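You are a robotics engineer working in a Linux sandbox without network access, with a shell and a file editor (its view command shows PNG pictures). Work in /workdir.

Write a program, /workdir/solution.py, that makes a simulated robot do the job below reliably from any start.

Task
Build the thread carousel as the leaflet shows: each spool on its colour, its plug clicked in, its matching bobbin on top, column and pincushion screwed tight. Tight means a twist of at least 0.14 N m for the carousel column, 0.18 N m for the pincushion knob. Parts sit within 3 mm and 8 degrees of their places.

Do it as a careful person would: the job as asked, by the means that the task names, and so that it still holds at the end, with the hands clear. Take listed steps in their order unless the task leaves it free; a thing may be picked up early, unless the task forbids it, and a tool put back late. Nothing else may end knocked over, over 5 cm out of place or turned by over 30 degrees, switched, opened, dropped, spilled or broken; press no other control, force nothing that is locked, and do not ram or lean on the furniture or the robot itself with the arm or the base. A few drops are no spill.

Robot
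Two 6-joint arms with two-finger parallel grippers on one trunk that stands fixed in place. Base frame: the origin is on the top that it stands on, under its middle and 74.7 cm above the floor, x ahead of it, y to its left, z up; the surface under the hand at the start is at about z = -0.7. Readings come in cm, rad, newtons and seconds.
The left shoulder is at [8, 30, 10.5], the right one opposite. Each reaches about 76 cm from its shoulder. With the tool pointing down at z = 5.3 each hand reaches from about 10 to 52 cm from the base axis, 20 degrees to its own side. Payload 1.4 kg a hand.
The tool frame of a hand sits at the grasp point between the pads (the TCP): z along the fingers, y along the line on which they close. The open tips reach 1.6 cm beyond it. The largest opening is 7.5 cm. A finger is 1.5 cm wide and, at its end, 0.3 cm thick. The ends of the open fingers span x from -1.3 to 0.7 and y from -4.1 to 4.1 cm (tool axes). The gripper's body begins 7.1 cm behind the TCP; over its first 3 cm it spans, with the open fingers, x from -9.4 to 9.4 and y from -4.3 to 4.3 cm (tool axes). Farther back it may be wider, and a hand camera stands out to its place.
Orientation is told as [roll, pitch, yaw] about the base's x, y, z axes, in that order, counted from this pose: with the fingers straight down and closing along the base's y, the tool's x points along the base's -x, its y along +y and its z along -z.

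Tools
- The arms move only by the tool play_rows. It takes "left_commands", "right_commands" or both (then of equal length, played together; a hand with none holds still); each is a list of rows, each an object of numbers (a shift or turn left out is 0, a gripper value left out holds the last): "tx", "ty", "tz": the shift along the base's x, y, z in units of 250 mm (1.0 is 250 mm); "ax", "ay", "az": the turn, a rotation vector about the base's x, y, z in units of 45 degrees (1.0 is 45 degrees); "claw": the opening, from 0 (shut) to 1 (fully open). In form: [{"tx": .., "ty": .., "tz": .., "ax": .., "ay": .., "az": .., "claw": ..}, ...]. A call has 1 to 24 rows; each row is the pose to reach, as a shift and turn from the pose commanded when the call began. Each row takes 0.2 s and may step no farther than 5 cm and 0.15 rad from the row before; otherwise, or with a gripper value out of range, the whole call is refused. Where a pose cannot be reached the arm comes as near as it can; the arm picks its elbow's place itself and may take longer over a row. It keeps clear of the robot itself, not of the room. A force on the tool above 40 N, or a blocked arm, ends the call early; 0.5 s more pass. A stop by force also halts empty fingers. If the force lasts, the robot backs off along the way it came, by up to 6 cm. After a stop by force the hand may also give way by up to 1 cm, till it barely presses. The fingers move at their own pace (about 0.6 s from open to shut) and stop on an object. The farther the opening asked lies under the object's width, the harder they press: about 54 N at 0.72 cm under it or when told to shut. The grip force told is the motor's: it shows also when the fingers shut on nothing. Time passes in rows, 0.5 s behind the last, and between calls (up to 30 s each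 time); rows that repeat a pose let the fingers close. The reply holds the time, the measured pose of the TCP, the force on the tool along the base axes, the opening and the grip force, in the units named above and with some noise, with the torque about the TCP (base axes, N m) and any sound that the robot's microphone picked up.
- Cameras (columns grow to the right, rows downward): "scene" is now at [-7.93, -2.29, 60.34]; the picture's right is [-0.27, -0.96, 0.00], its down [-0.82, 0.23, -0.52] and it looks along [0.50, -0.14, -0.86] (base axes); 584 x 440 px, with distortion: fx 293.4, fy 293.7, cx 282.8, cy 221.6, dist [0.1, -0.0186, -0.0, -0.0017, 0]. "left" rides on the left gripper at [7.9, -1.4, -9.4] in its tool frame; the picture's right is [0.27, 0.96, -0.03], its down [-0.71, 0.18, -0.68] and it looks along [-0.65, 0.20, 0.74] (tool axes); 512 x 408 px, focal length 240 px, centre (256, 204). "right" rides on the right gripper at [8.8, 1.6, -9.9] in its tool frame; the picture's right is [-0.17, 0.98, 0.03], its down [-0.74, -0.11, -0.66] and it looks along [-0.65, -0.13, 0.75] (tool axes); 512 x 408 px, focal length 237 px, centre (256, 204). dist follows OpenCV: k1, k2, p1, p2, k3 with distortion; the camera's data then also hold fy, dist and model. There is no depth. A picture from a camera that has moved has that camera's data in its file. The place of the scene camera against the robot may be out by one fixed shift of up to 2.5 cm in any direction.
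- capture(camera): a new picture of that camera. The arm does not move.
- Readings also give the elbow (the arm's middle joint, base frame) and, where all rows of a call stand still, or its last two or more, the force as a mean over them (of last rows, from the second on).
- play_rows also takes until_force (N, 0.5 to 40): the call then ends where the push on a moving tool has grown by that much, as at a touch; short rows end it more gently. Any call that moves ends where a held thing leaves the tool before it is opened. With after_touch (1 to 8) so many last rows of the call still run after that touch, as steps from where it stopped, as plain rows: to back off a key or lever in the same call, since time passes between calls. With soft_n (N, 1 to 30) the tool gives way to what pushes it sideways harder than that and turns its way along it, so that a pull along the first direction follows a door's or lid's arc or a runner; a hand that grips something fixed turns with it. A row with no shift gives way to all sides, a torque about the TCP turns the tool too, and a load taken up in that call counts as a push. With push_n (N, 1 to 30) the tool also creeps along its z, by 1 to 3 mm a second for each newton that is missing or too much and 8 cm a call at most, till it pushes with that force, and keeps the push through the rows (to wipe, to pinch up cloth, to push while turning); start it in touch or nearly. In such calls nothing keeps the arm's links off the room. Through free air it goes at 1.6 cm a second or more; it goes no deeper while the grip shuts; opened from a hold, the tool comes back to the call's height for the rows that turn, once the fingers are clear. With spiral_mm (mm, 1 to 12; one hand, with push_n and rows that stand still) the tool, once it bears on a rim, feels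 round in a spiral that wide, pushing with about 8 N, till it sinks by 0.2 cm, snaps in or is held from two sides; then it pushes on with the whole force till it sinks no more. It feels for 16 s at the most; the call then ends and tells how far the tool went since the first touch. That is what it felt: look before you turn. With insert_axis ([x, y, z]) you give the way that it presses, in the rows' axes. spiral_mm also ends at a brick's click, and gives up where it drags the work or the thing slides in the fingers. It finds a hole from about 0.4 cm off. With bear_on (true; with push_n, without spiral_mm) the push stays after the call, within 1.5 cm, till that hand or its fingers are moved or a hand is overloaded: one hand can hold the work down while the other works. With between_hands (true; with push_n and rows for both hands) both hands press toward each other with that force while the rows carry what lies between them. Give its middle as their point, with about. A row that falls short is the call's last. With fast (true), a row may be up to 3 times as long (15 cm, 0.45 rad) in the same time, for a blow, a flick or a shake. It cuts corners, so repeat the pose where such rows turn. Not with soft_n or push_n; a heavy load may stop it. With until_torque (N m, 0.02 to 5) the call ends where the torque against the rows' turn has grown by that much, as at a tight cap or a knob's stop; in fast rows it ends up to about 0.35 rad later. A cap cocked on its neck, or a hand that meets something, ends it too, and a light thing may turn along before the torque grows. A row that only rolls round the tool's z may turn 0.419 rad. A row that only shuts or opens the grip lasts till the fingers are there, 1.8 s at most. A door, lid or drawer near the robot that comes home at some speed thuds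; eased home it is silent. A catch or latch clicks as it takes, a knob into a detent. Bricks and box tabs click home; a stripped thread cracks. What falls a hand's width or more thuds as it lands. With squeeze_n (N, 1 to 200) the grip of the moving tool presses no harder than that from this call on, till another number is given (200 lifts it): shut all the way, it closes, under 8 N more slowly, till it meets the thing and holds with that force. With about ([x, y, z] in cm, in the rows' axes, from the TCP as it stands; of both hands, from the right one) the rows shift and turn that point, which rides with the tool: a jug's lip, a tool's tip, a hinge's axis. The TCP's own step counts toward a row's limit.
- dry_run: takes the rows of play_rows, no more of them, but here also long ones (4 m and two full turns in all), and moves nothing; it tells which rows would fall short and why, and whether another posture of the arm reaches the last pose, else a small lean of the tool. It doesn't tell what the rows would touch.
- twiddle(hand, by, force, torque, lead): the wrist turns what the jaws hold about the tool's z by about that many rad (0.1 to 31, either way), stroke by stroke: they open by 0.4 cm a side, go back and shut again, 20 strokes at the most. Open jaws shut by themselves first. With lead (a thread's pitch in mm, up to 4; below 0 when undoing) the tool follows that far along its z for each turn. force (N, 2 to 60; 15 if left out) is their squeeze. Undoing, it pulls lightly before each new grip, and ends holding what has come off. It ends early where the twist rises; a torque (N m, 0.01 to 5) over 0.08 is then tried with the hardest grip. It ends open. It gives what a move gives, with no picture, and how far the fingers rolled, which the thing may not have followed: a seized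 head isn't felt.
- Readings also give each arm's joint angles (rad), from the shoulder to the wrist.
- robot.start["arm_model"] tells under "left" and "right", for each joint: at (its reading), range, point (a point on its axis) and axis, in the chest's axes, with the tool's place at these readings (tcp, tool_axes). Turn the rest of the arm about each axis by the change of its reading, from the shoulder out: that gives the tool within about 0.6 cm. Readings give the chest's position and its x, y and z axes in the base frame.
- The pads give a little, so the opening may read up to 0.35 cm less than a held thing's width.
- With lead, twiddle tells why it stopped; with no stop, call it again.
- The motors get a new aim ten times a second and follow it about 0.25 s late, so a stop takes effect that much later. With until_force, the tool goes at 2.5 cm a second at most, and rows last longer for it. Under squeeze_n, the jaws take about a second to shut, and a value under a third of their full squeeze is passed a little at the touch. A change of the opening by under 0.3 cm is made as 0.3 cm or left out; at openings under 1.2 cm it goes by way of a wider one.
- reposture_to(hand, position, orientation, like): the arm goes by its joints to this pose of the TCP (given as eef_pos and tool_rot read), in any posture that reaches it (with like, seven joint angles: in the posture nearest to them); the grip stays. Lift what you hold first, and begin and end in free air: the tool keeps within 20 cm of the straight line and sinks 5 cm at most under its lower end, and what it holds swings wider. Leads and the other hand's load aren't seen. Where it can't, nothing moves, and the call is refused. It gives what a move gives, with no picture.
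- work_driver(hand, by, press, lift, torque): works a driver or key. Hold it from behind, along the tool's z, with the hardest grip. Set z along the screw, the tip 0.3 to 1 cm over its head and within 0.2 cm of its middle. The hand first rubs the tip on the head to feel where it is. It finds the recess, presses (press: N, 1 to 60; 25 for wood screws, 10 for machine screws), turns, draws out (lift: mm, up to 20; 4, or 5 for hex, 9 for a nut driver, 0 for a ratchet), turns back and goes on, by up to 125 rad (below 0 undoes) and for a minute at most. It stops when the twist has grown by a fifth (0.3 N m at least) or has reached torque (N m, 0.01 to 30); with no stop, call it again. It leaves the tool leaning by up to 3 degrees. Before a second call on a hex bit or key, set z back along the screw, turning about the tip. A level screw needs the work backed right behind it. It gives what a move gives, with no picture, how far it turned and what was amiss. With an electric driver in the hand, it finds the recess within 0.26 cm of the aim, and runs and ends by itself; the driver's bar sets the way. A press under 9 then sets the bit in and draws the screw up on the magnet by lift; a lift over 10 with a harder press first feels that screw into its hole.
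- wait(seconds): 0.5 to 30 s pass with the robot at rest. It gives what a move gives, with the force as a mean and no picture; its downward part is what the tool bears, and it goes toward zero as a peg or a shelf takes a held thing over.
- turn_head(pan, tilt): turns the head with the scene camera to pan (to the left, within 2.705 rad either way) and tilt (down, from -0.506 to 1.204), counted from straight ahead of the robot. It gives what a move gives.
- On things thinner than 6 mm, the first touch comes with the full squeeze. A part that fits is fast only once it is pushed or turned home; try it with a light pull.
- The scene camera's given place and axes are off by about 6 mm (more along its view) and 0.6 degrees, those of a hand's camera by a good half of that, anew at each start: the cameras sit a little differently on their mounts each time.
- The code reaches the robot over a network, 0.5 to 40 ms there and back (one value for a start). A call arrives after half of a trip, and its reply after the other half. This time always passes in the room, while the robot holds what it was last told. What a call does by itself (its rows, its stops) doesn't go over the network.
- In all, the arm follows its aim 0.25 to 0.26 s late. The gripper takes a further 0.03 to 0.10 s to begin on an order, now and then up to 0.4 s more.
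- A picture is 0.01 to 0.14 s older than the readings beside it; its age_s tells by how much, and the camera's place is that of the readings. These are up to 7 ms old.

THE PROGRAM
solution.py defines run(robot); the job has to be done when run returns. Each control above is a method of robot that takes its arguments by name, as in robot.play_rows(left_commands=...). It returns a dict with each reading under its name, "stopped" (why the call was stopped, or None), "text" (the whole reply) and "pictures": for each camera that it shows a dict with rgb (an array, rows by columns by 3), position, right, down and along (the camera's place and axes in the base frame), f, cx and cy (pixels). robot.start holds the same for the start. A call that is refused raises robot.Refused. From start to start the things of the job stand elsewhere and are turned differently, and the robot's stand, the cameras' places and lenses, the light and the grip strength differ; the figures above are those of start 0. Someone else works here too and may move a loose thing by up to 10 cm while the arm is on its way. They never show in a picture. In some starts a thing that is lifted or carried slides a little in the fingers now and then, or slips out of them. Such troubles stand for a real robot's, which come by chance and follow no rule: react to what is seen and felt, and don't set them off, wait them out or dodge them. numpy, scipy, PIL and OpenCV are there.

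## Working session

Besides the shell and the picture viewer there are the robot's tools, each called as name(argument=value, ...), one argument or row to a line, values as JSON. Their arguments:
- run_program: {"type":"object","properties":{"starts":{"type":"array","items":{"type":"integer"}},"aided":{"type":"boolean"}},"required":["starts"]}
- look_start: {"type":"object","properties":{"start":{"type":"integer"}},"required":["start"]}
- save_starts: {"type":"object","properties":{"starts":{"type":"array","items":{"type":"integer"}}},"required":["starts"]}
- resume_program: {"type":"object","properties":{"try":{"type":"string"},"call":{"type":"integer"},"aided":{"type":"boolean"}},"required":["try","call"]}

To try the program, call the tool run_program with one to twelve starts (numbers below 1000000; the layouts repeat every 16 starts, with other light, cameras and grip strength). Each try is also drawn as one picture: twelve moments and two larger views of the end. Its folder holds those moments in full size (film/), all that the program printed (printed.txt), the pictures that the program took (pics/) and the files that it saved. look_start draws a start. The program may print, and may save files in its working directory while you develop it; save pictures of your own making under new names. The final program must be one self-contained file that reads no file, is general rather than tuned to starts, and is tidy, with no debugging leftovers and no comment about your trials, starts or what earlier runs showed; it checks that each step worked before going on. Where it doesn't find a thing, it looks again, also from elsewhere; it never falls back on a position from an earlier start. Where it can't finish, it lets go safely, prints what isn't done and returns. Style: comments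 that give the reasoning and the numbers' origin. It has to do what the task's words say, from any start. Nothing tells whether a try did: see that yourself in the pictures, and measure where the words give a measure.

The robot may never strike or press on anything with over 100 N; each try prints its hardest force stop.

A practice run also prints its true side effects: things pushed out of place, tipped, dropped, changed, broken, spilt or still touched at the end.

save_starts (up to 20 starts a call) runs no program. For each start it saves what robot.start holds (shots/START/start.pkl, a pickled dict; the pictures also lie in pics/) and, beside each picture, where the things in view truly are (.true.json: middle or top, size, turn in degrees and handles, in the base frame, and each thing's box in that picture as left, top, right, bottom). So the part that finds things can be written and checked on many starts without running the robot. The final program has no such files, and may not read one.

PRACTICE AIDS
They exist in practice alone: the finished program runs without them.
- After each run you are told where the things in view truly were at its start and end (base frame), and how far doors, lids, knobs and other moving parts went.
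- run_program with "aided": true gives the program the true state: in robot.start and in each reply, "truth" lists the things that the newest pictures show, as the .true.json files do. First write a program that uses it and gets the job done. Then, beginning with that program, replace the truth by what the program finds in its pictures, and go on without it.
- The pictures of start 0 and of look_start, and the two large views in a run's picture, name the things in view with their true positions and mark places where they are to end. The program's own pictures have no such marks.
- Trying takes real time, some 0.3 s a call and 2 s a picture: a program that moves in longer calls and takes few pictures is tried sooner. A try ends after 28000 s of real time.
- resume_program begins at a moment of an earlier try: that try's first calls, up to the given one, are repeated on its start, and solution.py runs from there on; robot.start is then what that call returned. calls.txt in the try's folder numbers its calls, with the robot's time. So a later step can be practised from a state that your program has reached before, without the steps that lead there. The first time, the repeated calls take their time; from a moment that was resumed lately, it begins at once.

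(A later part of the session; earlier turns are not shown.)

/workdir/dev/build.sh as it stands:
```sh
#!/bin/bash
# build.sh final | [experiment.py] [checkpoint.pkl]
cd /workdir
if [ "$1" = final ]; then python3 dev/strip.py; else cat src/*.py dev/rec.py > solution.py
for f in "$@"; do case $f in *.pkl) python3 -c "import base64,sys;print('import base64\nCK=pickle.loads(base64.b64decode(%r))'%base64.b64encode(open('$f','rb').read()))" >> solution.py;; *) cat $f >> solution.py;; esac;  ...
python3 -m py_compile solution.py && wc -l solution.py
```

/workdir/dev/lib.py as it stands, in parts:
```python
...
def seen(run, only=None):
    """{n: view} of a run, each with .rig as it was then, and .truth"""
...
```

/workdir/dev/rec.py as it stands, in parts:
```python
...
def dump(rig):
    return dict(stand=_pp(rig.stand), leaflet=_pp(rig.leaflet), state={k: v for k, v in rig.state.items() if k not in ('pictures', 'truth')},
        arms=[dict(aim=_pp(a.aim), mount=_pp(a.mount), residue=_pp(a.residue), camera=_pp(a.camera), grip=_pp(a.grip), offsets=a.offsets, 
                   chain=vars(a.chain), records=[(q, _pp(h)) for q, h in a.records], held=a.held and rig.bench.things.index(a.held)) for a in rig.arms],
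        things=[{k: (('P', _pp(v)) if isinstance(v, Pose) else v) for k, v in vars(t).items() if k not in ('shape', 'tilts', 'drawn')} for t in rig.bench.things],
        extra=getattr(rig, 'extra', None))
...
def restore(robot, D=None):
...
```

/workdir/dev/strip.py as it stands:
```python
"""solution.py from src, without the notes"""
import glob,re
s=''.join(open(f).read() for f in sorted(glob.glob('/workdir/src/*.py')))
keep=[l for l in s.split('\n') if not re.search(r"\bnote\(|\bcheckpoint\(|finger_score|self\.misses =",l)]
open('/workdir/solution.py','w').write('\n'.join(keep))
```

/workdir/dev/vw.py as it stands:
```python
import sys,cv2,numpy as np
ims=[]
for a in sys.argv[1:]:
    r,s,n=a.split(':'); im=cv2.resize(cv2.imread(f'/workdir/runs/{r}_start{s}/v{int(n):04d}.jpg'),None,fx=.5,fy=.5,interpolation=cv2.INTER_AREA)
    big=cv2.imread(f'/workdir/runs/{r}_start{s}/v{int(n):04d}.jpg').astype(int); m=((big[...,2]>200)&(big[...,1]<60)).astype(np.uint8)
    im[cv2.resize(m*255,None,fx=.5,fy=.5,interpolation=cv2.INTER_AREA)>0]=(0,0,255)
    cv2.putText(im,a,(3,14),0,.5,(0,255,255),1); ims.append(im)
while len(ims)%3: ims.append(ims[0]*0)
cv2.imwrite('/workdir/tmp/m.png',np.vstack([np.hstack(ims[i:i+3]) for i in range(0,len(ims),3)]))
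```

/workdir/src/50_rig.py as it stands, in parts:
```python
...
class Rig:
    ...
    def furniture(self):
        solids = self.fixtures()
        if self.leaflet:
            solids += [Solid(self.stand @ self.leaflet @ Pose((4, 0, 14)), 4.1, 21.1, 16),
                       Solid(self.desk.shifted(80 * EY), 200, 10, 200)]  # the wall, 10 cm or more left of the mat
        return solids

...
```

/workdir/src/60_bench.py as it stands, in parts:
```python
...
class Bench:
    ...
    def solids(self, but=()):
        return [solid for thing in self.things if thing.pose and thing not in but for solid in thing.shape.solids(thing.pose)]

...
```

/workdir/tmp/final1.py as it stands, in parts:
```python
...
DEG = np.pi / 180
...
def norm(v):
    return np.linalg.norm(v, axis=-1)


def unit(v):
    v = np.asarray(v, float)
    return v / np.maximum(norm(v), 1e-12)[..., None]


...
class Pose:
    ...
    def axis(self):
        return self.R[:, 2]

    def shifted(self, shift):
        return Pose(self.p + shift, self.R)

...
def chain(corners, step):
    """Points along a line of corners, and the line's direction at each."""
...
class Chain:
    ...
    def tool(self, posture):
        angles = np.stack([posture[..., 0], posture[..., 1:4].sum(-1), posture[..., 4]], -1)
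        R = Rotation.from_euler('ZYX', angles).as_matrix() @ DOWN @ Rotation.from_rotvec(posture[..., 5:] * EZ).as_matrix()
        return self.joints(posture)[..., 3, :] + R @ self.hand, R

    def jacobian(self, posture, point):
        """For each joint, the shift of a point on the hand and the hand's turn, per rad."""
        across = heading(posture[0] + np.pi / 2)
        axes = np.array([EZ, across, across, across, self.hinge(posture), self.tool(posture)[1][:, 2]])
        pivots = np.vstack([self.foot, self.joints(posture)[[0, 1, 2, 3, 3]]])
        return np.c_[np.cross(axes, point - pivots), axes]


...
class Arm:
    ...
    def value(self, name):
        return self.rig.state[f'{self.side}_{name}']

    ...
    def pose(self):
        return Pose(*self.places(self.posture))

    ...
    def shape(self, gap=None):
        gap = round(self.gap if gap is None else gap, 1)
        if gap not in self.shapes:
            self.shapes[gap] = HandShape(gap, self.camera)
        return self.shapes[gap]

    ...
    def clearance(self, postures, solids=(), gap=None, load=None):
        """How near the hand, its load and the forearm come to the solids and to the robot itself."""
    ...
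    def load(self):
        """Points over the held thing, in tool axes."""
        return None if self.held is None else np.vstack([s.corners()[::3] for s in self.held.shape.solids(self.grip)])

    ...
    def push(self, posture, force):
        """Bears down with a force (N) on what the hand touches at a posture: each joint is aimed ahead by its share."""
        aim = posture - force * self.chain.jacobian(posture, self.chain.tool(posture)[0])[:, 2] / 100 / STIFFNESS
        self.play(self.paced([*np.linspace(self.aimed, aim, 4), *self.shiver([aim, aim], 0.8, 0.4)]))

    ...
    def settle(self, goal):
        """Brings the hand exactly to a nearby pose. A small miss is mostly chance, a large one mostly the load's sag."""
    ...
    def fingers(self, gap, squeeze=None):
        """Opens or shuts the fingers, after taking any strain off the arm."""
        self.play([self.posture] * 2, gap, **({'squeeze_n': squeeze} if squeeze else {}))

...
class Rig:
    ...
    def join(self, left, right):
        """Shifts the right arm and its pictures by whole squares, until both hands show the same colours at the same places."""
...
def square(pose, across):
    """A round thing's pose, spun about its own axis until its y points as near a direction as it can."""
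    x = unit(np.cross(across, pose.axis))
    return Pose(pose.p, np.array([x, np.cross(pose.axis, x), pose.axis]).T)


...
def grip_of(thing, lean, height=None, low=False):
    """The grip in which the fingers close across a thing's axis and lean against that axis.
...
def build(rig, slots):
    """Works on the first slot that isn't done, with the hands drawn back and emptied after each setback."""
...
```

```bash
cd /workdir && cp tmp/final1.py solution.py && python3 - <<'EOF'
exec(open('dev/lib.py').read())
for r in ('044_start313','044_start329'):
    st,C=load('runs/'+r); N=open(f'runs/{r}/notes.txt').read().split('\n')
    F=sorted([(max(norm(np.array(x[s+'_ft_force'])) for s in ('left','right')),i+1) for i,(n,k,x) in enumerate(C) if n=='play_rows' and not isinstance(x,str)])[::-1][:6]
    print(r,[(round(f),i) for f,i in F])
    print('\n'.join(l[:150] for l in N if ' push ' in l or ' press ' in l))
EOF
for r in 313 329; do echo; awk '{d=$2-p;p=$2; if($4=="capture") printf "| %d: ",$1; else if($4=="play_rows") printf "%.1f ",d}' runs/043_start$r/calls.txt | tr '|' '\n' | awk 'NF>7' | tr '\n' '|' | cut -c1-1900; done
```

```text
044_start313 [(17, 99), (16, 614), (16, 662), (16, 676), (16, 81), (16, 778)]
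[312 518s] press 0.976 left
[321 534s] push 12 0.39 [-0.9, 0.3, 9.6] [-0.04  0.07 -0.26] []
[322 536s] push 17 0.39 [1.7, -2.1, 14.8] [-0.08 -0.01 -0.72] ['snap']
[383 629s] press 1.204 left
[391 642s] push 12 0.42 [2.5, -1.6, 11.8] [-0.26  0.07 -0.2 ] []
[392 644s] push 17 0.42 [-0.1, -0.9, 15.0] [-0.22  0.11 -0.68] ['snap']
[448 724s] press 1.777 left
[458 741s] push 12 0.39 [2.5, -1.9, 12.4] [-0.15  0.04 -0.18] []
[459 743s] push 17 0.39 [-7.0, 5.0, 10.8] [-0.35  0.08 -0.66] ['snap']
[517 833s] press 1.658 left
[526 846s] push 12 0.39 [1.8, -0.2, 11.0] [-0.08  0.04 -0.12] []
[527 848s] push 17 0.39 [-1.6, 0.5, 14.1] [-0.21  0.05 -0.33] []
[528 850s] push 22 0.39 [-4.1, 1.2, 15.2] [-0.25  0.1  -0.8 ] ['snap']
044_start329 [(36, 478), (31, 477), (28, 476), (24, 475), (20, 474), (18, 87)]
[326 543s] press 0.954 left
[334 556s] push 12 0.44 [-0.1, 1.2, 10.1] [-0.19 -0.05 -0.25] []
[335 558s] push 17 0.44 [1.8, -1.4, 13.5] [-0.2  -0.03 -0.72] ['snap']
[394 644s] press 1.165 left
[402 657s] push 12 0.44 [-2.2, 0.8, 10.3] [-0.21  0.02 -0.31] []
[403 658s] push 17 0.44 [1.0, -0.1, 14.4] [-0.27 -0.06 -0.72] ['snap']
[463 754s] press 1.816 left
[472 769s] push 12 0.44 [1.2, -1.2, 12.9] [-0.26  0.09 -0.12] []
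[473 771s] push 17 0.44 [-2.5, 2.7, 14.9] [-0.33  0.07 -0.22] []
[474 772s] push 22 0.44 [-0.6, -1.2, 20.4] [-0.39  0.13 -0.4 ] []
[475 774s] push 27 0.44 [-0.7, 0.9, 23.8] [-0.59  0.17 -0.65] []
[476 776s] push 32 0.44 [0.4, 0.0, 27.5] [-0.61  0.23 -1.18] []
[477 778s] push 37 0.44 [-1.7, 1.2, 30.7] [-0.64  0.25 -1.3 ] []
[478 779s] push 42 0.44 [-0.9, 1.1, 36.2] [-0.65  0.32 -1.66] ['snap']
[531 856s] press 1.66 left
[540 870s] push 12 0.44 [-5.4, 2.7, 7.9] [-0.03  0.04 -0.21] []
[541 871s] push 17 0.44 [3.0, -2.2, 16.2] [-0.    0.13 -0.42] []
[542 873s] push 22 0.44 [0.7, -1.2, 17.9] [-0.11  0.18 -0.83] ['snap']

 96: 2.8 1.1 1.3 4.1 3.0 1.1 2.6 | 110: 3.1 2.9 3.0 1.9 5.5 1.2 2.3 2.9 2.0 5.1 1.1 2.4 2.9 2.9 2.2 4.7 1.1 2.4 | 129: 3.1 2.9 2.9 2.0 7.1 1.1 2.4 2.9 1.9 6.0 1.1 2.4 2.9 1.9 6.4 1.1 2.3 | 147: 3.1 2.0 6.3 1.2 2.3 2.9 2.0 6.3 1.1 2.4 3.0 2.9 1.9 6.0 1.1 2.4 | 164: 3.1 1.9 5.7 0.9 0.7 0.8 1.1 0.9 1.8 | 256: 3.1 3.0 2.9 1.6 1.2 5.3 1.3 | 321: 2.6 1.7 1.7 1.2 1.3 1.3 4.9 | 331: 3.6 1.1 1.8 1.7 1.8 1.1 0.9 | 359: 3.5 1.9 1.2 1.3 2.7 3.3 1.1 | 390: 2.8 1.8 1.7 1.1 1.3 3.9 1.2 2.7 | 401: 3.6 1.1 1.7 1.8 1.7 1.1 1.0 | 458: 2.6 1.7 1.8 1.1 1.3 4.2 2.9 | 468: 3.6 1.1 1.8 1.7 1.7 1.8 1.7 1.7 1.4 1.8 1.1 0.9 | 530: 2.8 1.8 1.7 1.1 1.4 1.1 5.4 | 541: 3.7 1.1 1.7 1.7 1.8 1.1 0.9 | 744: 3.4 2.4 5.3 1.1 2.1 3.0 2.1 5.9 1.3 2.2 3.0 2.1 5.0 1.2 2.1 | 760: 3.6 2.9 3.0 2.1 5.4 1.1 2.2 2.9 2.4 4.9 1.1 2.2 3.0 3.0 2.2 4.1 1.1 2.2 | 779: 3.5 2.9 2.2 5.3 1.1 2.3 2.9 3.0 2.1 4.9 1.1 2.2 2.9 2.2 5.7 1.1 2.2 | 797: 3.5 2.1 5.3 1.2 2.2 2.9 2.4 4.9 1.2 2.1 2.9 3.0 2.1 5.3 1.2 2.1 | 814: 3.6 2.1 4.9 1.1 2.2 2.9 2.2 4.9 1.1 2.2 2.9 2.1 5.0 0.9 0.7 0.7 0.8 0.7 0.8 0.7 0.7 1.4 2.5 | 838: 3.6 2.1 5.7 1.0 0.7 0.7 0.8 0.8 0.7 0.7 0.8 0.9 2.4 2.9 2.1 3.3 1.0 0.7 0.7 0.7 1.2 0.8 1.7 |

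 98: 2.8 1.1 1.4 4.1 2.9 1.2 2.6 | 112: 3.2 3.0 1.9 6.4 1.1 2.5 3.0 1.9 6.9 1.1 2.3 3.0 2.3 7.2 1.1 2.6 | 129: 3.1 2.9 2.0 6.7 1.2 2.3 3.0 1.9 6.4 1.1 2.3 3.0 1.9 6.4 1.1 2.3 | 146: 3.1 1.9 6.7 1.2 2.3 3.0 1.9 6.0 1.1 2.5 2.9 1.9 6.8 1.1 2.4 | 162: 3.1 2.0 5.1 0.9 0.8 0.8 1.1 1.0 1.7 | 338: 2.6 1.7 1.8 1.1 1.3 1.3 5.0 | 348: 3.6 1.1 1.8 1.7 1.8 1.1 1.0 | 405: 2.6 1.8 1.8 1.3 1.4 1.2 5.1 | 415: 3.7 1.1 1.8 1.7 1.8 1.1 1.0 | 474: 2.8 1.8 1.7 1.1 1.4 4.2 1.3 2.9 | 485: 3.7 1.1 1.8 1.7 1.7 1.2 0.9 | 538: 2.7 1.7 1.8 1.1 1.3 1.2 5.3 | 549: 3.7 1.1 1.8 1.7 1.7 1.8 1.7 1.8 1.4 1.7 1.1 1.0 | 730: 3.5 2.1 4.9 1.4 2.1 3.0 2.1 5.4 1.1 2.1 3.0 2.1 5.4 1.1 2.3 | 746: 3.5 2.1 5.3 1.2 2.1 3.0 2.1 5.4 1.1 2.1 3.0 2.3 5.0 1.1 2.2 | 762: 3.4 3.1 2.1 5.0 1.1 2.2 2.9 2.1 5.8 1.1 2.3 2.9 2.2 4.1 1.1 2.2 | 779: 3.5 2.1 4.9 1.2 2.1 3.0 2.1 5.7 1.2 2.1 3.0 2.1 5.8 1.1 2.2 | 795: 3.5 2.1 5.4 1.1 2.1 3.0 2.1 5.4 1.1 2.2 2.9 2.1 5.4 1.3 2.2 | 811: 3.5 3.1 2.1 5.8 0.9 0.7 0.8 0.7 0.8 0.7 0.7 0.8 1.1 2.4 2.9 2.1 3.2 1.0 0.7 0.7 0.8 1.1 0.8 1.7 |
```

```bash
cd /workdir && dev/f 044_start329 452 486 'settle' | cut -c1-170; python3 - <<'EOF'
exec(open('dev/lib.py').read())
d='runs/044_start329'; st,C=load(d); V=seen(d,range(460,486)); print(list(V)); v=V[max(n for n in V if n<471)]; a=v.arm; rig=v.rig
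names=[]
for t in rig.bench.things:
    if t.pose: names+=[(str(t),s) for s in t.shape.solids(t.pose)]
names+=[('furn%d'%i,s) for i,s in enumerate(rig.furniture())]
for n in range(470,482):
    nm,k,r=C[n-1]
    if nm!='play_rows': continue
    rig.state.update(r); q=a.posture
    cl=sorted((round(float(a.clearance(q[None],[s])[0]),2),w) for w,s in names)[:4]
    print(n,q.round(3),a.pose.p,a.pose.axis,a.gap,r['left_moment'],cl)
print(a.chain.low,a.chain.high)
EOF
python3 dev/vw.py 044:329:468 044:329:482 2>&1 | tail -1
```

```text
[453 735s] carousel 0.813 [-0.04 0.03 0.01] [0.08 0.15 0.06] True
[453 735s] grip plug 0.856 0.866 [ 0.02 -0.02 0.02] [0.6 1.13 1.02] 1.67
[453 735s] align 0.0 [-0.03 0.31 2.96] [ 0. -0.01 1. ] 
[456 742s] carousel 0.815 [ 0.01 -0.01 0.01] [ 0.15 0.06 -0.19] True
[456 742s] grip plug 0.763 0.763 [-0. -0.01 -0. ] [0.27 0.26 0.45] 1.67
[456 742s] align 0.0 [ 0.09 -0.09 -0.14] [0.02 0. 1. ] 
[458 745s] carousel 0.812 [-0. -0. 0.01] [ 0.15 0.07 -0.01] True
[458 745s] grip plug 0.733 0.733 [ 0. -0. 0.] [0.13 0.13 0.21] 1.67
[458 745s] align 0.0 [-0.03 -0.02 -0.1 ] [0.01 0. 1. ] 
[460 749s] lower 0 [ 0.05 -0.07 0.2 ] 1.0 [1.2, 1.1, 7.0]
[463 754s] press 1.816 left
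[469 762s] carousel 0.766 [ 0.08 -0.03 -0.02] [-0.18 -0.18 0.45] True
[469 762s] sighted plug 0.63 [-0.01 0.04 0.48]
[469 762s] height green plug 0.63 0.475
[472 769s] push 12 0.44 [1.2, -1.2, 12.9] [-0.26 0.09 -0.12] []
[473 771s] push 17 0.44 [-2.5, 2.7, 14.9] [-0.33 0.07 -0.22] []
[474 772s] push 22 0.44 [-0.6, -1.2, 20.4] [-0.39 0.13 -0.4 ] []
[475 774s] push 27 0.44 [-0.7, 0.9, 23.8] [-0.59 0.17 -0.65] []
[476 776s] push 32 0.44 [0.4, 0.0, 27.5] [-0.61 0.23 -1.18] []
[477 778s] push 37 0.44 [-1.7, 1.2, 30.7] [-0.64 0.25 -1.3 ] []
[478 778s] reply play_rows None {'heard': 'snap'}
[478 779s] push 42 0.44 [-0.9, 1.1, 36.2] [-0.65 0.32 -1.66] ['snap']
[482 784s] carousel 0.697 [-0.04 0.04 -0.03] [ 0.03 -0.04 -0.26] True
[482 784s] sighted plug 0.639 [-0.02 -0. 0.18]
[482 784s] height green plug 0.639 0.178
[482 784s] CHECKPOINT 482 blue plug
[486 789s] follow plug 0.831 [-0.02 0.03 -0. ] 0.55 True
[486 789s] ends 0.415
[486 789s] plan plug 3.666 left 0.48 0.421 90.0 0.0 [35.62 32.83 0.92]
[469, 482]
470 [-0.62 -0.88  0.79 -0.26  0.1  -0.3 ] [45.9   2.8   9.76] [ 0.33 -0.09 -0.94] 2.2 [-0.03, -0.06, -0.01] [(0.21, 'plug'), (0.8, 'plug'), (1.3, 'plug'), (1.56, 'green spool')]
471 [-0.62 -0.89  0.79 -0.25  0.1  -0.3 ] [45.77  2.92  9.93] [ 0.33 -0.09 -0.94] 0.44 [-0.04, 0.03, -0.03] [(0.1, 'plug'), (0.3, 'plug'), (1.27, 'plug'), (1.73, 'green spool')]
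472 [-0.62 -0.88  0.79 -0.25  0.1  -0.3 ] [45.63  2.97  9.6 ] [ 0.32 -0.08 -0.94] 0.44 [0.11, 0.03, -0.04] [(-0.03, 'plug'), (0.25, 'plug'), (0.96, 'plug'), (1.4, 'green spool')]
473 [-0.62 -0.88  0.8  -0.25  0.1  -0.3 ] [45.55  2.95  9.5 ] [ 0.32 -0.08 -0.94] 0.44 [-0.02, -0.08, -0.02] [(-0.13, 'plug'), (0.34, 'plug'), (0.88, 'plug'), (1.3, 'green spool')]
474 [-0.62 -0.88  0.8  -0.25  0.1  -0.3 ] [45.49  3.01  9.33] [ 0.31 -0.08 -0.95] 0.44 [-0.01, -0.21, 0.03] [(-0.24, 'plug'), (0.37, 'plug'), (0.73, 'plug'), (1.13, 'green spool')]
475 [-0.62 -0.88  0.8  -0.24  0.1  -0.31] [45.29  3.06  9.08] [ 0.3  -0.07 -0.95] 0.44 [0.0, -0.24, -0.03] [(-0.15, 'plug'), (0.22, 'plug'), (0.66, 'plug'), (0.88, 'green spool')]
476 [-0.62 -0.86  0.8  -0.24  0.1  -0.31] [45.27  3.12  8.55] [ 0.29 -0.06 -0.95] 0.44 [-0.17, -0.34, -0.01] [(-0.27, 'plug'), (0.27, 'plug'), (0.32, 'plug'), (0.34, 'green spool')]
477 [-0.62 -0.86  0.8  -0.24  0.1  -0.31] [45.24  3.14  8.43] [ 0.29 -0.06 -0.95] 0.44 [-0.17, -0.49, 0.06] [(-0.3, 'plug'), (0.14, 'plug'), (0.22, 'green spool'), (0.39, 'plug')]
478 [-0.62 -0.86  0.81 -0.24  0.1  -0.31] [45.23  3.21  8.07] [ 0.29 -0.06 -0.96] 0.44 [-0.21, -0.66, 0.01] [(-0.3, 'plug'), (-0.13, 'green spool'), (-0.09, 'plug'), (0.46, 'plug')]
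479 [-0.62 -0.88  0.79 -0.25  0.11 -0.31] [45.8   2.86  9.66] [ 0.33 -0.08 -0.94] 0.44 [0.02, 0.02, -0.02] [(0.03, 'plug'), (0.06, 'plug'), (1.0, 'plug'), (1.46, 'green spool')]
480 [-0.62 -0.88  0.79 -0.25  0.11 -0.31] [45.75  2.87  9.69] [ 0.33 -0.08 -0.94] 2.24 [0.0, 0.02, -0.03] [(0.24, 'plug'), (0.87, 'plug'), (1.3, 'plug'), (1.49, 'green spool')]
481 [-0.62 -0.86  0.66 -0.14  0.11 -0.3 ] [45.8   2.91 12.19] [ 0.33 -0.08 -0.94] 2.24 [-0.07, -0.12, 0.02] [(1.54, 'plug'), (2.58, 'plug'), (2.83, 'column'), (3.43, 'column')]
[-3.02 -3.11  0.3  -2.87 -1.3  -2.06] [2.58 0.49 2.81 0.21 1.3  2.06]
```

```bash
cd /workdir && cat > dev/push2.py <<'EOF'
import glob,re,collections,numpy as np,sys
R=[]
for f in sorted(glob.glob('/workdir/runs/0[34]*/notes.txt')):
    if int(f.split('/')[-2][:3])<int(sys.argv[1]): continue
    cur=None
    for l in open(f):
        if '] press ' in l: cur=dict(run=f.split('/')[-2],n=int(l[1:].split()[0]),cost=float(l.split()[3]),side=l.split()[4],P=[]); R.append(cur)
        elif '] push ' in l and cur:
            b=re.findall(r'\[([^\]]*)\]',l); cur['P'].append((int(l.split()[3]),[float(x) for x in b[1].split(',')],[float(x) for x in b[2].split()],'snap' in b[3]))
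R=[r for r in R if r['P']]
print(len(R),sorted(collections.Counter((r['P'][-1][0],r['P'][-1][3]) for r in R).items()))
by=collections.defaultdict(list)
for r in R: by[r['run']].append(r['P'][-1][0])
for r in R:
    r['x']=r['P'][-1][0]-min(by[r['run']])
    if r['x']>=10 or r['P'][-1][0]>=32: print(r['run'],'L%d'%(int(r['run'].split('start')[1])%16),r['n'],r['cost'],r['side'],by[r['run']],' '.join(f"{np.hypot(*p[2][:2]):.2f}/{p[2][2]:.2f}" for p in r['P']))
for lo,hi in ((0,1),(1,1.2),(1.2,1.4),(1.4,1.6),(1.6,9)):
    x=[r['x'] for r in R if lo<=r['cost']<hi]; print(lo,hi,len(x),np.mean(x).round(1) if x else '')
EOF
python3 dev/push2.py 33; cat > solution.py <<'EOF'
def run(robot):
    print({k:(v if not isinstance(v,str) else v[:200]) for k,v in robot.start.items() if k in('stopped','heard','left_ft_force','left_eef_pos') })
EOF
```

```text
236 [((17, True), 136), ((22, True), 83), ((27, True), 3), ((32, True), 5), ((37, True), 3), ((42, False), 4), ((42, True), 2)]
033_start45 L13 636 1.291 right [17, 42, 42, 22, 22] 0.30/0.00 0.36/-0.07 0.48/-0.20 0.66/-0.48 0.76/-0.86 0.79/-0.92 0.84/-1.00
033_start45 L13 662 1.174 right [17, 42, 42, 22, 22] 0.07/-0.13 0.08/-0.21 0.08/-0.27 0.23/-0.47 0.25/-0.86 0.32/-1.03 0.32/-1.08
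033_start83 L3 336 1.034 right [17, 42, 32, 17, 17] 0.23/0.05 0.28/-0.00 0.34/-0.08 0.52/-0.46 0.58/-0.73 0.64/-0.78 0.74/-0.85
033_start83 L3 361 1.033 right [17, 42, 32, 17, 17] 0.15/-0.16 0.13/-0.22 0.18/-0.27 0.36/-0.69 0.61/-1.32
033_start87 L7 460 1.404 left [17, 17, 32, 22] 0.21/-0.20 0.37/-0.32 0.44/-0.44 0.59/-0.75 0.93/-1.68
033_start88 L8 387 1.127 right [22, 32, 17, 17] 0.18/-0.12 0.27/-0.27 0.22/-0.38 0.41/-0.68 0.63/-1.45
035_start104 L8 421 1.135 right [17, 42, 37, 17, 17] 0.14/0.08 0.15/0.01 0.21/-0.05 0.33/-0.30 0.41/-0.71 0.47/-0.76 0.53/-0.84
035_start104 L8 447 1.124 right [17, 42, 37, 17, 17] 0.21/-0.24 0.28/-0.29 0.31/-0.36 0.43/-0.56 0.44/-1.00 0.67/-1.41
035_start89 L9 559 1.369 left [22, 22, 17, 27] 0.21/-0.12 0.23/-0.27 0.33/-0.37 0.69/-0.98
035_start94 L14 443 1.627 left [17, 17, 42, 17] 0.05/-0.20 0.25/-0.35 0.46/-0.68 0.52/-0.80 0.59/-1.33 0.62/-1.48 0.88/-2.24
035_start99 L3 369 1.045 right [17, 37, 22, 17] 0.17/-0.02 0.19/-0.08 0.19/-0.16 0.32/-0.44 0.45/-0.79 0.76/-1.31
037_start102 L6 639 0.752 left [17, 17, 17, 32] 0.05/-0.19 0.03/-0.34 0.04/-0.43 0.01/-0.65 0.17/-1.10
037_start89 L9 323 0.956 left [27, 22, 17, 22] 0.16/-0.14 0.22/-0.25 0.23/-0.32 0.44/-0.83
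037_start99 L3 297 1.187 right [32, 37, 17, 17] 0.14/-0.08 0.14/-0.14 0.19/-0.18 0.38/-0.63 0.69/-1.14
037_start99 L3 367 1.327 right [32, 37, 17, 17] 0.07/-0.07 0.16/-0.11 0.15/-0.19 0.30/-0.61 0.40/-0.85 0.69/-1.31
040_start205 L13 483 0.94 right [17, 17, 22, 27] 0.09/-0.10 0.09/-0.23 0.13/-0.28 0.18/-0.66
044_start329 L9 463 1.816 left [17, 17, 42, 22] 0.28/-0.12 0.34/-0.22 0.41/-0.40 0.61/-0.65 0.65/-1.18 0.69/-1.30 0.72/-1.66
0 1 141 2.0
1 1.2 51 4.7
1.2 1.4 20 4.2
1.4 1.6 8 2.5
1.6 9 16 5.0
```

resume_program(
  try="043_start313",
  call=477,
)

```text
start 313: the program ran to its end; ended at 786 s after 0 calls; force stops 1, the hardest at 56 N; side effects: tc plug3 is still touched; picture: runs/045_start313/film.png
truly, at the start (base frame, cm): carousel base middle [41.8, 6.7, 1.5], turned -172.0 degrees; red silk spool middle [18.3, 25.0, 1.6], turned -35.0 degrees; red silk bobbin middle [41.8, 26.1, -0.1], turned 135.0 degrees; yellow silk spool middle [23.2, 0.7, 1.6], turned 162.0 degrees; green silk spool middle [38.5, 22.7, 1.6], turned -90.0 degrees; green silk bobbin middle [27.3, 31.3, -0.1], turned 157.0 degrees; blue silk spool middle [54.5, 26.9, 1.6], turned 93.0 degrees; blue silk bobbin middle [37.0, 43.8, -0.1], turned 108.0 degrees; quilting thimble middle [31.2, -6.7, 0.4], turned -135.0 degrees; brass dish middle [49.6, -27.0, 0.0], turned -127.0 degrees; bobbin plug middle [22.5, 15.7, 0.2], turned -174.0 degrees; bobbin plug middle [52.1, 11.7, 0.2], turned 112.0 degrees; bobbin plug middle [19.2, 6.1, 0.2], turned 71.0 degrees; bobbin plug middle [26.6, -26.0, 0.2], turned -71.0 degrees; carousel column middle [18.2, -20.3, 0.9], turned 145.0 degrees; pincushion knob middle [46.1, 30.2, 1.8], turned -159.0 degrees
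truly, at the end (base frame, cm): carousel base middle [41.8, 6.7, 1.5], turned -172.0 degrees; red silk spool middle [36.2, 7.7, 3.6], turned 176.0 degrees; red silk bobbin middle [41.8, 26.1, -0.1], turned 135.0 degrees; yellow silk spool middle [39.2, 1.8, 3.6], turned 162.0 degrees; yellow silk bobbin middle [35.6, 51.7, -0.1], turned 137.0 degrees; green silk spool middle [45.8, 2.7, 3.6], turned -137.0 degrees; blue silk spool middle [46.7, 9.2, 3.6], turned -88.0 degrees; blue silk bobbin middle [37.0, 43.8, -0.1], turned 108.0 degrees; quilting thimble middle [31.2, -6.7, 0.4], turned -135.0 degrees; brass dish middle [49.6, -27.0, 0.0], turned -127.0 degrees; bobbin plug middle [36.2, 7.7, 6.3], turned -159.0 degrees; bobbin plug middle [39.2, 1.8, 6.3], turned -52.0 degrees; bobbin plug middle [19.2, 6.1, 0.2], turned 71.0 degrees; bobbin plug middle [45.8, 2.7, 6.3], turned -69.0 degrees; carousel column middle [41.8, 6.7, 6.5], turned 4.0 degrees; pincushion knob middle [46.1, 30.2, 1.8], turned -159.0 degrees
{'stopped': 'stopped in row 5 (left hand): the force on the tool passed its limit at 56 N (the readings are from after the stop); the commanded pose is now the measured one', 'left_eef_pos': [45.09, 2.62, 8.75], 'left_ft_force': [3.3, -1.8, 4.6], 'heard': 'snap'}
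```

resume_program(
  try="043_start329",
  call=558,
)

```text
start 329: the program ran to its end; ended at 894 s after 0 calls; force stops 1, the hardest at 50 N; side effects: tc plug0 is still touched; picture: runs/046_start329/film.png
truly, at the start (base frame, cm): carousel base middle [41.8, 6.7, 1.5], turned -172.0 degrees; red silk spool middle [18.3, 25.0, 1.6], turned -35.0 degrees; red silk bobbin middle [41.8, 26.1, -0.1], turned 135.0 degrees; yellow silk spool middle [23.2, 0.7, 1.6], turned 162.0 degrees; yellow silk bobbin middle [35.6, 51.7, -0.1], turned 137.0 degrees; green silk spool middle [38.5, 22.7, 1.6], turned -90.0 degrees; green silk bobbin middle [27.3, 31.3, -0.1], turned 157.0 degrees; blue silk spool middle [54.5, 26.9, 1.6], turned 93.0 degrees; blue silk bobbin middle [37.0, 43.8, -0.1], turned 108.0 degrees; quilting thimble middle [31.2, -6.7, 0.4], turned -135.0 degrees; brass dish middle [49.6, -27.0, 0.0], turned -127.0 degrees; bobbin plug middle [22.5, 15.7, 0.2], turned -174.0 degrees; bobbin plug middle [52.1, 11.7, 0.2], turned 112.0 degrees; bobbin plug middle [19.2, 6.1, 0.2], turned 71.0 degrees; bobbin plug middle [26.6, -26.0, 0.2], turned -71.0 degrees; carousel column middle [18.2, -20.3, 0.9], turned 145.0 degrees
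truly, at the end (base frame, cm): carousel base middle [41.7, 6.7, 1.5], turned -172.0 degrees; red silk spool middle [36.2, 7.7, 3.6], turned -97.0 degrees; red silk bobbin middle [41.8, 26.1, -0.1], turned 135.0 degrees; yellow silk spool middle [39.2, 1.7, 3.6], turned 161.0 degrees; yellow silk bobbin middle [35.6, 51.7, -0.1], turned 137.0 degrees; green silk spool middle [45.6, 2.7, 3.6], turned -133.0 degrees; green silk bobbin middle [27.3, 31.3, -0.1], turned 157.0 degrees; blue silk spool middle [46.8, 9.1, 3.6], turned -86.0 degrees; blue silk bobbin middle [37.0, 43.8, -0.1], turned 108.0 degrees; quilting thimble middle [31.2, -6.7, 0.4], turned -135.0 degrees; brass dish middle [49.6, -27.0, 0.0], turned -127.0 degrees; bobbin plug middle [45.6, 2.7, 6.3], turned -67.0 degrees; bobbin plug middle [39.2, 1.7, 6.3], turned -161.0 degrees; bobbin plug middle [36.2, 7.7, 6.3], turned -146.0 degrees; carousel column middle [41.7, 6.7, 6.5], turned -69.0 degrees; pincushion knob middle [46.1, 30.2, 1.8], turned -159.0 degrees
{'stopped': 'stopped in row 5 (left hand): the force on the tool passed its limit at 50 N (the readings are from after the stop); the commanded pose is now the measured one', 'left_eef_pos': [46.72, 9.22, 8.82], 'left_ft_force': [0.6, 0.4, 2.6], 'heard': 'snap'}
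```

```bash
cd /workdir && cp tmp/final1.py solution.py; sed -n 60,140p dev/rec.py | cut -c1-260
```

```text
def _c(self, name, **k): _flush(); return _call(self, name, **k)
Arm.look = _l; Rig.call = _c
def _pp(x): return None if x is None else (x.p, x.R)
def _up(x): return None if x is None else Pose(*x)
def dump(rig):
    return dict(stand=_pp(rig.stand), leaflet=_pp(rig.leaflet), state={k: v for k, v in rig.state.items() if k not in ('pictures', 'truth')},
        arms=[dict(aim=_pp(a.aim), mount=_pp(a.mount), residue=_pp(a.residue), camera=_pp(a.camera), grip=_pp(a.grip), offsets=a.offsets, 
                   chain=vars(a.chain), records=[(q, _pp(h)) for q, h in a.records], held=a.held and rig.bench.things.index(a.held)) for a in rig.arms],
        things=[{k: (('P', _pp(v)) if isinstance(v, Pose) else v) for k, v in vars(t).items() if k not in ('shape', 'tilts', 'drawn')} for t in rig.bench.things],
        extra=getattr(rig, 'extra', None))
def checkpoint(rig, label='', slots=None):
    if slots: rig.extra = [s.paint for s in slots[1:5]], [(s.thing and rig.bench.things.index(s.thing), s.done) for s in slots]
    n = REC.n + globals().get('CK', {}).get('n', 0)
    pickle.dump(dict(dump(rig), n=n), open(f'ck{n:04d}.pkl', 'wb')); note('CHECKPOINT', n, label)
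def restore(robot, D=None):
    D = D or CK; rig = Rig.__new__(Rig); RIG[0] = rig
    rig.robot, rig.state, rig.sounds, rig.stand, rig.leaflet = robot, {**D['state'], **{k: v for k, v in robot.start.items() if k != 'arm_model'}}, [], _up(D['stand']), _up(D['leaflet'])
    rig.bench = Bench(rig); rig.arms = []; rig.extra = D['extra']
    for t, d in zip(rig.bench.things, D['things']):
        for k, v in d.items(): setattr(t, k, _up(v[1]) if isinstance(v, tuple) and v[:1] == ('P',) else v)
    for side, d in zip(('left', 'right'), D['arms']):
        a = Arm.__new__(Arm); a.rig, a.side, a.inward, a.shapes = rig, side, 1 if side == 'right' else -1, {}
        a.chain = Chain.__new__(Chain); vars(a.chain).update(d['chain'])
        for k in ('aim', 'mount', 'residue', 'camera', 'grip'): setattr(a, k, _up(d[k]))
        a.planned = a.grip; a.offsets, a.sure, a.records = d['offsets'], False, [(q, _up(h)) for q, h in d['records']]
        a.held = None if d['held'] is None else rig.bench.things[d['held']]; rig.arms.append(a)
    rig.attempt, rig.failures = (None, None), []
    for t in rig.bench.fitted:
        if rig.bench.base.pose: rig.bench.seat(t, t.seat)
    return rig

def err(arm):
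    """true less believed place of the held thing, against the base"""
    T = REC and REC.truth or []; rig = arm.rig; b = [t for t in T if t['name'] == 'carousel base']; p = (arm.pose @ arm.grip).p - rig.bench.base.pose.p - 2.2 * EZ
    E = [rig.stand.R @ np.subtract(t['centre'], b[0]['centre']) - p for t in T if b and t['name'].endswith(arm.held.kind)]
    return ('err', min(E, key=norm))[1] if E else ''
def resume(robot, upto=99):
    rig = restore(robot); slots = leaflet_steps(rig.extra[0])
    for s, (k, d) in zip(slots, rig.extra[1]): s.thing, s.done = k and rig.bench.things[k], d
    build(rig, slots[:upto])
    for a in rig.arms: a.park()
```

```bash
cd /workdir && cat > dev/push3.py <<'EOF'
exec(open('/workdir/dev/lib.py').read())
import re
for spec in sys.argv[1:]:
    r,s,n0=spec.split(':'); n0=int(n0); d=f'/workdir/runs/{r}_start{s}'
    L=[l for l in open(d+'/notes.txt') if l[0]=='[' and n0<=int(l[1:].split()[0])<n0+22]
    N=[int(l[1:].split()[0]) for l in L if '] push ' in l]; H=[l.split()[-1] for l in L if '] height' in l]
    try: st,C=load(d); v=list(seen(d,range(n0,N[0])).values())[-1]
    except Exception as e: print(spec,'no log',H); continue
    a=v.arm; rig=v.rig; rig.state.update(C[N[0]-2][2]); q0=a.posture; p0=a.pose
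    J=a.chain.jacobian(q0,a.chain.tool(q0)[0])
    print(spec,'H',H,'q',q0,'lean',round(np.arccos(-p0.axis[2])/DEG),'lever',J[:,2].round(1),'gap',a.gap)
    for n in N[1::2]+N[-1:]*(len(N)%2):
        x=C[n-1][2]; rig.state.update(x); print('   ',((a.posture-q0)*1000).round(),(a.pose.p-p0.p)@p0.R,a.value('ft_force'),a.gap)
EOF
python3 dev/push3.py 033:83:336 035:104:421 035:99:369 037:99:367 035:94:443 044:329:463 044:313:448 044:313:312 037:102:639
```

```text
033:83:336 H ['0.516', '0.522'] q [ 0.67 -1.1   1.11 -0.29  0.05 -0.22] lean 20 lever [  0.  -39.8 -27.7  -2.5  -0.   -0. ] gap 0.43
    [ 0.  1.  6.  0.  0. -4.] [0.21 0.04 0.15] [-1.4, -1.4, 15.7] 0.43
    [ 0.  4. 17. -1. -1. -5.] [0.6  0.04 0.5 ] [-0.1, 0.5, 24.1] 0.43
    [-0. 11. 19.  1. -4. -4.] [0.82 0.01 0.76] [0.3, -0.1, 34.8] 0.43
    [-1. 10. 22.  2. -3. -5.] [0.93 0.02 0.79] [-1.5, -2.1, 35.2] 0.43
035:104:421 H ['0.598', '0.735', '0.622'] q [ 0.33 -1.06  1.04 -0.19  0.22 -0.7 ] lean 19 lever [  0.  -39.9 -26.9  -1.7   0.8   0.1] gap 0.44
    [-1.  9.  0.  5. -3. -5.] [ 0.29 -0.    0.31] [2.8, 1.2, 17.6] 0.44
    [-3.  9. 12.  2.  1. -5.] [0.55 0.11 0.54] [1.0, 0.0, 25.2] 0.44
    [-4. 17. 17.  2.  3. -4.] [0.81 0.17 0.94] [-0.1, -0.9, 31.6] 0.44
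    [-7. 20. 15.  5.  6. -4.] [0.9  0.16 0.99] [-1.6, -0.6, 35.6] 0.44
035:99:369 H ['0.456', '0.109'] q [ 0.66 -1.11  1.13 -0.31  0.06 -0.22] lean 20 lever [  0.  -39.8 -28.   -2.8   0.   -0. ] gap 0.41
    [ 1.  6. -2.  6. -3. -4.] [0.19 0.   0.17] [-1.1, -0.2, 15.8] 0.41
    [ 2.  9.  6.  7. -2. -3.] [0.49 0.11 0.44] [0.1, 1.4, 24.7] 0.43
    [ 4. 26. 11. 19. -6. -5.] [1.2  0.22 1.11] [-1.3, -0.8, 31.2] 0.43
037:99:367 H ['0.504', '0.079'] q [ 0.67 -1.1   1.11 -0.31  0.06 -0.23] lean 20 lever [  0.  -40.1 -28.1  -2.8   0.1  -0. ] gap 0.38
    [-2.  8. -5. 11.  0. -5.] [ 0.21 -0.06  0.16] [-3.1, -1.2, 16.2] 0.38
    [-0. 14.  5.  8. -2. -5.] [0.56 0.   0.57] [-1.6, -1.7, 23.8] 0.38
    [ 1. 25. 11. 17. -5. -4.] [1.16 0.07 1.09] [0.4, 0.5, 32.0] 0.38
035:94:443 H ['0.643'] q [-0.61 -0.98  0.92 -0.28 -0.3   0.82] lean 20 lever [ -0.  -45.  -30.2  -5.1  -1.7   0.2] gap 0.42
    [-2. 10.  2. 11. -1.  2.] [ 0.31 -0.29  0.44] [-1.4, 0.5, 15.2] 0.42
    [-4. 16.  9. 14.  1.  4.] [ 0.59 -0.53  0.81] [0.7, 0.4, 23.7] 0.42
    [-3. 27. 18.  9.  0.  5.] [ 0.91 -0.59  1.42] [1.5, -1.3, 31.5] 0.42
    [-2. 40. 24. 11. 12.  7.] [ 1.51 -0.6   2.01] [1.7, -1.2, 34.8] 0.42
044:329:463 H ['0.475', '0.178'] q [-0.62 -0.89  0.79 -0.25  0.1  -0.3 ] lean 20 lever [ -0.  -46.1 -29.4  -4.3   0.4  -0. ] gap 0.44
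    [-2.  3. 10. -1. -1. -1.] [ 0.36 -0.03  0.32] [-2.5, 2.7, 14.9] 0.44
    [-3. 10. 12.  9. -1. -6.] [0.76 0.01 0.63] [-0.7, 0.9, 23.8] 0.44
    [-2. 24. 13. 10. -1. -6.] [1.05 0.07 1.22] [-1.7, 1.2, 30.7] 0.44
    [-1. 29. 18.  6.  0. -6.] [1.19 0.14 1.55] [-0.9, 1.1, 36.2] 0.44
044:313:448 H ['0.446', '0.006'] q [-0.62 -0.89  0.79 -0.26  0.1  -0.3 ] lean 20 lever [ -0.  -46.1 -29.5  -4.4   0.4  -0. ] gap 0.39
    [-2.  9. 17. -3. -2.  4.] [0.62 0.03 0.74] [-7.0, 5.0, 10.8] 0.39
044:313:312 H ['0.656', '0.197'] q [-0.62 -1.17  1.22 -0.23  0.04 -0.31] lean 9 lever [ -0.  -35.6 -25.4  -0.2  -0.7  -0.1] gap 0.39
    [-4. 15. 10. -9.  3. -4.] [ 0.21 -0.07  0.74] [1.7, -2.1, 14.8] 0.39
037:102:639 H ['0.794', '0.304', '0.109'] q [-0.3  -1.4   1.49 -0.28  0.    0.  ] lean 10 lever [ -0.  -29.9 -25.3  -0.1   0.1   0. ] gap 0.4
    [ 0.  8.  2. -1. -1.  2.] [0.08 0.   0.28] [0.6, 0.7, 13.7] 0.4
    [ 0. 16.  4. -3. -4.  8.] [ 0.17 -0.01  0.58] [-0.2, 0.3, 21.2] 0.4
    [  3.  21.  17. -10.  -6.   5.] [0.4  0.04 0.99] [-0.2, -1.1, 23.9] 0.4
```

```bash
cd /workdir && cat > dev/pe.sh <<'EOF'
#!/bin/bash
# pe.sh run start n0 shift squeeze : the press after note n0, from its last picture on
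cd /workdir
python3 - "$@" <<'PY'
import pickle,sys
r,s,n0=sys.argv[1:4]; f=open(f'runs/{r}_start{s}/views.pkl','rb')
while True:
    n,side,pose,anch,q,D=pickle.load(f)
    if n>int(n0): break
pickle.dump(dict(D,n=n,side=side),open('tmp/pe.pkl','wb')); print('resume at',n)
PY
cat > tmp/e.py <<PY
def experiment(robot):
    rig=restore(robot); arm=rig.arms[CK['side']=='right']; arm.sure=True
    plug=min((t for t in rig.bench.fitted if t.kind=='plug'),key=lambda t:norm(t.pose.p-arm.pose.p))
    lean=-round(np.arccos(-arm.pose.axis[2])/DEG/10)*10
    hand=square(plug.pose,arm.pose.R[:,1])@grip_of(plug,lean,height=3.05,low=True).inv
    hand=hand.shifted(-$4*unit(hand.R[:,0]*[1,1,0]))
    arm.settle(hand); arm.fingers(0,$5); start=arm.aimed; out=[lean,arm.gap,arm.value('gripper_force')]
    for force in range(12,43,5):
        with contextlib.suppress(CutShort): arm.push(start,force)
        d=arm.pose.p-hand.p; out.append(f"{force}:{norm(d[:2]):.2f}/{d[2]:.2f}/M{norm(np.array(arm.value('moment')[:2])):.2f}")
        if rig.clicked: break
    print(*out,rig.sounds)
PY
dev/build.sh tmp/pe.pkl tmp/e.py
EOF
chmod +x dev/pe.sh; dev/pe.sh 044 329 463 0 200
```

```text
resume at 469
2458 solution.py
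```

resume_program(
  try="044_start329",
  call=469,
)

```text
start 329: the program ran to its end; ended at 772 s after 5 calls; force stops 0; side effects: tc plug1 is still touched; picture: runs/047_start329/film.png
truly, at the start (base frame, cm): carousel base middle [41.8, 6.7, 1.5], turned -172.0 degrees; red silk spool middle [18.3, 25.0, 1.6], turned -35.0 degrees; red silk bobbin middle [41.8, 26.1, -0.1], turned 135.0 degrees; yellow silk spool middle [23.2, 0.7, 1.6], turned 162.0 degrees; yellow silk bobbin middle [35.6, 51.7, -0.1], turned 137.0 degrees; green silk spool middle [38.5, 22.7, 1.6], turned -90.0 degrees; green silk bobbin middle [27.3, 31.3, -0.1], turned 157.0 degrees; blue silk spool middle [54.5, 26.9, 1.6], turned 93.0 degrees; blue silk bobbin middle [37.0, 43.8, -0.1], turned 108.0 degrees; quilting thimble middle [31.2, -6.7, 0.4], turned -135.0 degrees; brass dish middle [49.6, -27.0, 0.0], turned -127.0 degrees; bobbin plug middle [22.5, 15.7, 0.2], turned -174.0 degrees; bobbin plug middle [52.1, 11.7, 0.2], turned 112.0 degrees; bobbin plug middle [19.2, 6.1, 0.2], turned 71.0 degrees; bobbin plug middle [26.6, -26.0, 0.2], turned -71.0 degrees; carousel column middle [18.2, -20.3, 0.9], turned 145.0 degrees
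truly, at the end (base frame, cm): carousel base middle [41.8, 6.7, 1.5], turned -172.0 degrees; red silk spool middle [36.3, 7.7, 3.6], turned 175.0 degrees; red silk bobbin middle [41.8, 26.1, -0.1], turned 135.0 degrees; yellow silk spool middle [39.2, 1.8, 3.6], turned 170.0 degrees; yellow silk bobbin middle [35.6, 51.7, -0.1], turned 137.0 degrees; green silk spool middle [45.6, 2.8, 3.6], turned -133.0 degrees; blue silk spool middle [46.8, 9.2, 3.6], turned -88.0 degrees; quilting thimble middle [31.2, -6.7, 0.4], turned -135.0 degrees; brass dish middle [49.6, -27.0, 0.0], turned -127.0 degrees; bobbin plug middle [22.5, 15.7, 0.2], turned -174.0 degrees; bobbin plug middle [45.6, 2.7, 6.3], turned -65.0 degrees; bobbin plug middle [39.2, 1.8, 6.3], turned -150.0 degrees; bobbin plug middle [36.3, 7.7, 6.3], turned -144.0 degrees; carousel column middle [41.8, 6.7, 6.5], turned -69.0 degrees; plug block middle [37.8, -14.4, 1.6], turned -96.0 degrees; leaflet middle [68.1, 14.0, 12.6], turned -90.0 degrees
-20 1.5 59.0 12:0.08/-0.44/M0.04 17:0.11/-0.74/M0.12 22:0.25/-1.04/M0.09 ['snap']
real 13 in calls 13 cpu 1 calls 5
```

```bash
cd /workdir && dev/pe.sh 044 329 463 0.25 200
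```

```text
resume at 469
2458 solution.py
```

resume_program(
  try="044_start329",
  call=469,
)

```text
start 329: the program ran to its end; ended at 770 s after 4 calls; force stops 0; side effects: tc plug1 is still touched; picture: runs/048_start329/film.png
truly, at the start (base frame, cm): carousel base middle [41.8, 6.7, 1.5], turned -172.0 degrees; red silk spool middle [18.3, 25.0, 1.6], turned -35.0 degrees; red silk bobbin middle [41.8, 26.1, -0.1], turned 135.0 degrees; yellow silk spool middle [23.2, 0.7, 1.6], turned 162.0 degrees; yellow silk bobbin middle [35.6, 51.7, -0.1], turned 137.0 degrees; green silk spool middle [38.5, 22.7, 1.6], turned -90.0 degrees; green silk bobbin middle [27.3, 31.3, -0.1], turned 157.0 degrees; blue silk spool middle [54.5, 26.9, 1.6], turned 93.0 degrees; blue silk bobbin middle [37.0, 43.8, -0.1], turned 108.0 degrees; quilting thimble middle [31.2, -6.7, 0.4], turned -135.0 degrees; brass dish middle [49.6, -27.0, 0.0], turned -127.0 degrees; bobbin plug middle [22.5, 15.7, 0.2], turned -174.0 degrees; bobbin plug middle [52.1, 11.7, 0.2], turned 112.0 degrees; bobbin plug middle [19.2, 6.1, 0.2], turned 71.0 degrees; bobbin plug middle [26.6, -26.0, 0.2], turned -71.0 degrees; carousel column middle [18.2, -20.3, 0.9], turned 145.0 degrees
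truly, at the end (base frame, cm): carousel base middle [41.8, 6.7, 1.5], turned -172.0 degrees; red silk spool middle [36.3, 7.7, 3.6], turned 175.0 degrees; red silk bobbin middle [41.8, 26.1, -0.1], turned 135.0 degrees; yellow silk spool middle [39.2, 1.8, 3.6], turned 170.0 degrees; yellow silk bobbin middle [35.6, 51.7, -0.1], turned 137.0 degrees; green silk spool middle [45.6, 2.7, 3.6], turned -133.0 degrees; blue silk spool middle [46.8, 9.2, 3.6], turned -88.0 degrees; blue silk bobbin middle [37.0, 43.8, -0.1], turned 108.0 degrees; quilting thimble middle [31.2, -6.7, 0.4], turned -135.0 degrees; brass dish middle [49.6, -27.0, 0.0], turned -127.0 degrees; bobbin plug middle [22.5, 15.7, 0.2], turned -174.0 degrees; bobbin plug middle [45.5, 2.7, 6.3], turned -66.0 degrees; bobbin plug middle [39.2, 1.8, 6.3], turned -150.0 degrees; bobbin plug middle [36.3, 7.7, 6.3], turned -144.0 degrees; carousel column middle [41.8, 6.7, 6.5], turned -69.0 degrees; plug block middle [37.8, -14.4, 1.6], turned -96.0 degrees
-20 1.43 59.5 12:0.04/-0.36/M0.05 17:0.09/-0.87/M0.24 ['snap']
real 10 in calls 10 cpu 1 calls 4
```

```bash
cd /workdir && dev/pe.sh 044 329 463 0 8
```

```text
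resume at 469
2458 solution.py
```

resume_program(
  try="044_start329",
  call=469,
)

```text
start 329: the program ran to its end; ended at 772 s after 4 calls; force stops 0; side effects: tc plug1 is still touched; picture: runs/049_start329/film.png
truly, at the start (base frame, cm): carousel base middle [41.8, 6.7, 1.5], turned -172.0 degrees; red silk spool middle [18.3, 25.0, 1.6], turned -35.0 degrees; red silk bobbin middle [41.8, 26.1, -0.1], turned 135.0 degrees; yellow silk spool middle [23.2, 0.7, 1.6], turned 162.0 degrees; yellow silk bobbin middle [35.6, 51.7, -0.1], turned 137.0 degrees; green silk spool middle [38.5, 22.7, 1.6], turned -90.0 degrees; green silk bobbin middle [27.3, 31.3, -0.1], turned 157.0 degrees; blue silk spool middle [54.5, 26.9, 1.6], turned 93.0 degrees; blue silk bobbin middle [37.0, 43.8, -0.1], turned 108.0 degrees; quilting thimble middle [31.2, -6.7, 0.4], turned -135.0 degrees; brass dish middle [49.6, -27.0, 0.0], turned -127.0 degrees; bobbin plug middle [22.5, 15.7, 0.2], turned -174.0 degrees; bobbin plug middle [52.1, 11.7, 0.2], turned 112.0 degrees; bobbin plug middle [19.2, 6.1, 0.2], turned 71.0 degrees; bobbin plug middle [26.6, -26.0, 0.2], turned -71.0 degrees; carousel column middle [18.2, -20.3, 0.9], turned 145.0 degrees
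truly, at the end (base frame, cm): carousel base middle [41.8, 6.7, 1.5], turned -172.0 degrees; red silk spool middle [36.3, 7.7, 3.6], turned 175.0 degrees; red silk bobbin middle [41.8, 26.1, -0.1], turned 135.0 degrees; yellow silk spool middle [39.2, 1.8, 3.6], turned 170.0 degrees; yellow silk bobbin middle [35.6, 51.7, -0.1], turned 137.0 degrees; green silk spool middle [45.7, 2.7, 3.6], turned -133.0 degrees; green silk bobbin middle [27.3, 31.3, -0.1], turned 157.0 degrees; blue silk spool middle [46.8, 9.2, 3.6], turned -88.0 degrees; quilting thimble middle [31.2, -6.7, 0.4], turned -135.0 degrees; brass dish middle [49.6, -27.0, 0.0], turned -127.0 degrees; bobbin plug middle [22.5, 15.7, 0.2], turned -174.0 degrees; bobbin plug middle [45.6, 2.7, 6.3], turned -65.0 degrees; bobbin plug middle [39.2, 1.8, 6.3], turned -150.0 degrees; bobbin plug middle [36.3, 7.7, 6.3], turned -144.0 degrees; carousel column middle [41.8, 6.7, 6.5], turned -69.0 degrees; plug block middle [37.8, -14.4, 1.6], turned -96.0 degrees
-20 0.46 8.4 12:0.16/-0.29/M0.04 17:0.19/-0.68/M0.14 ['snap']
real 12 in calls 12 cpu 0 calls 4
```

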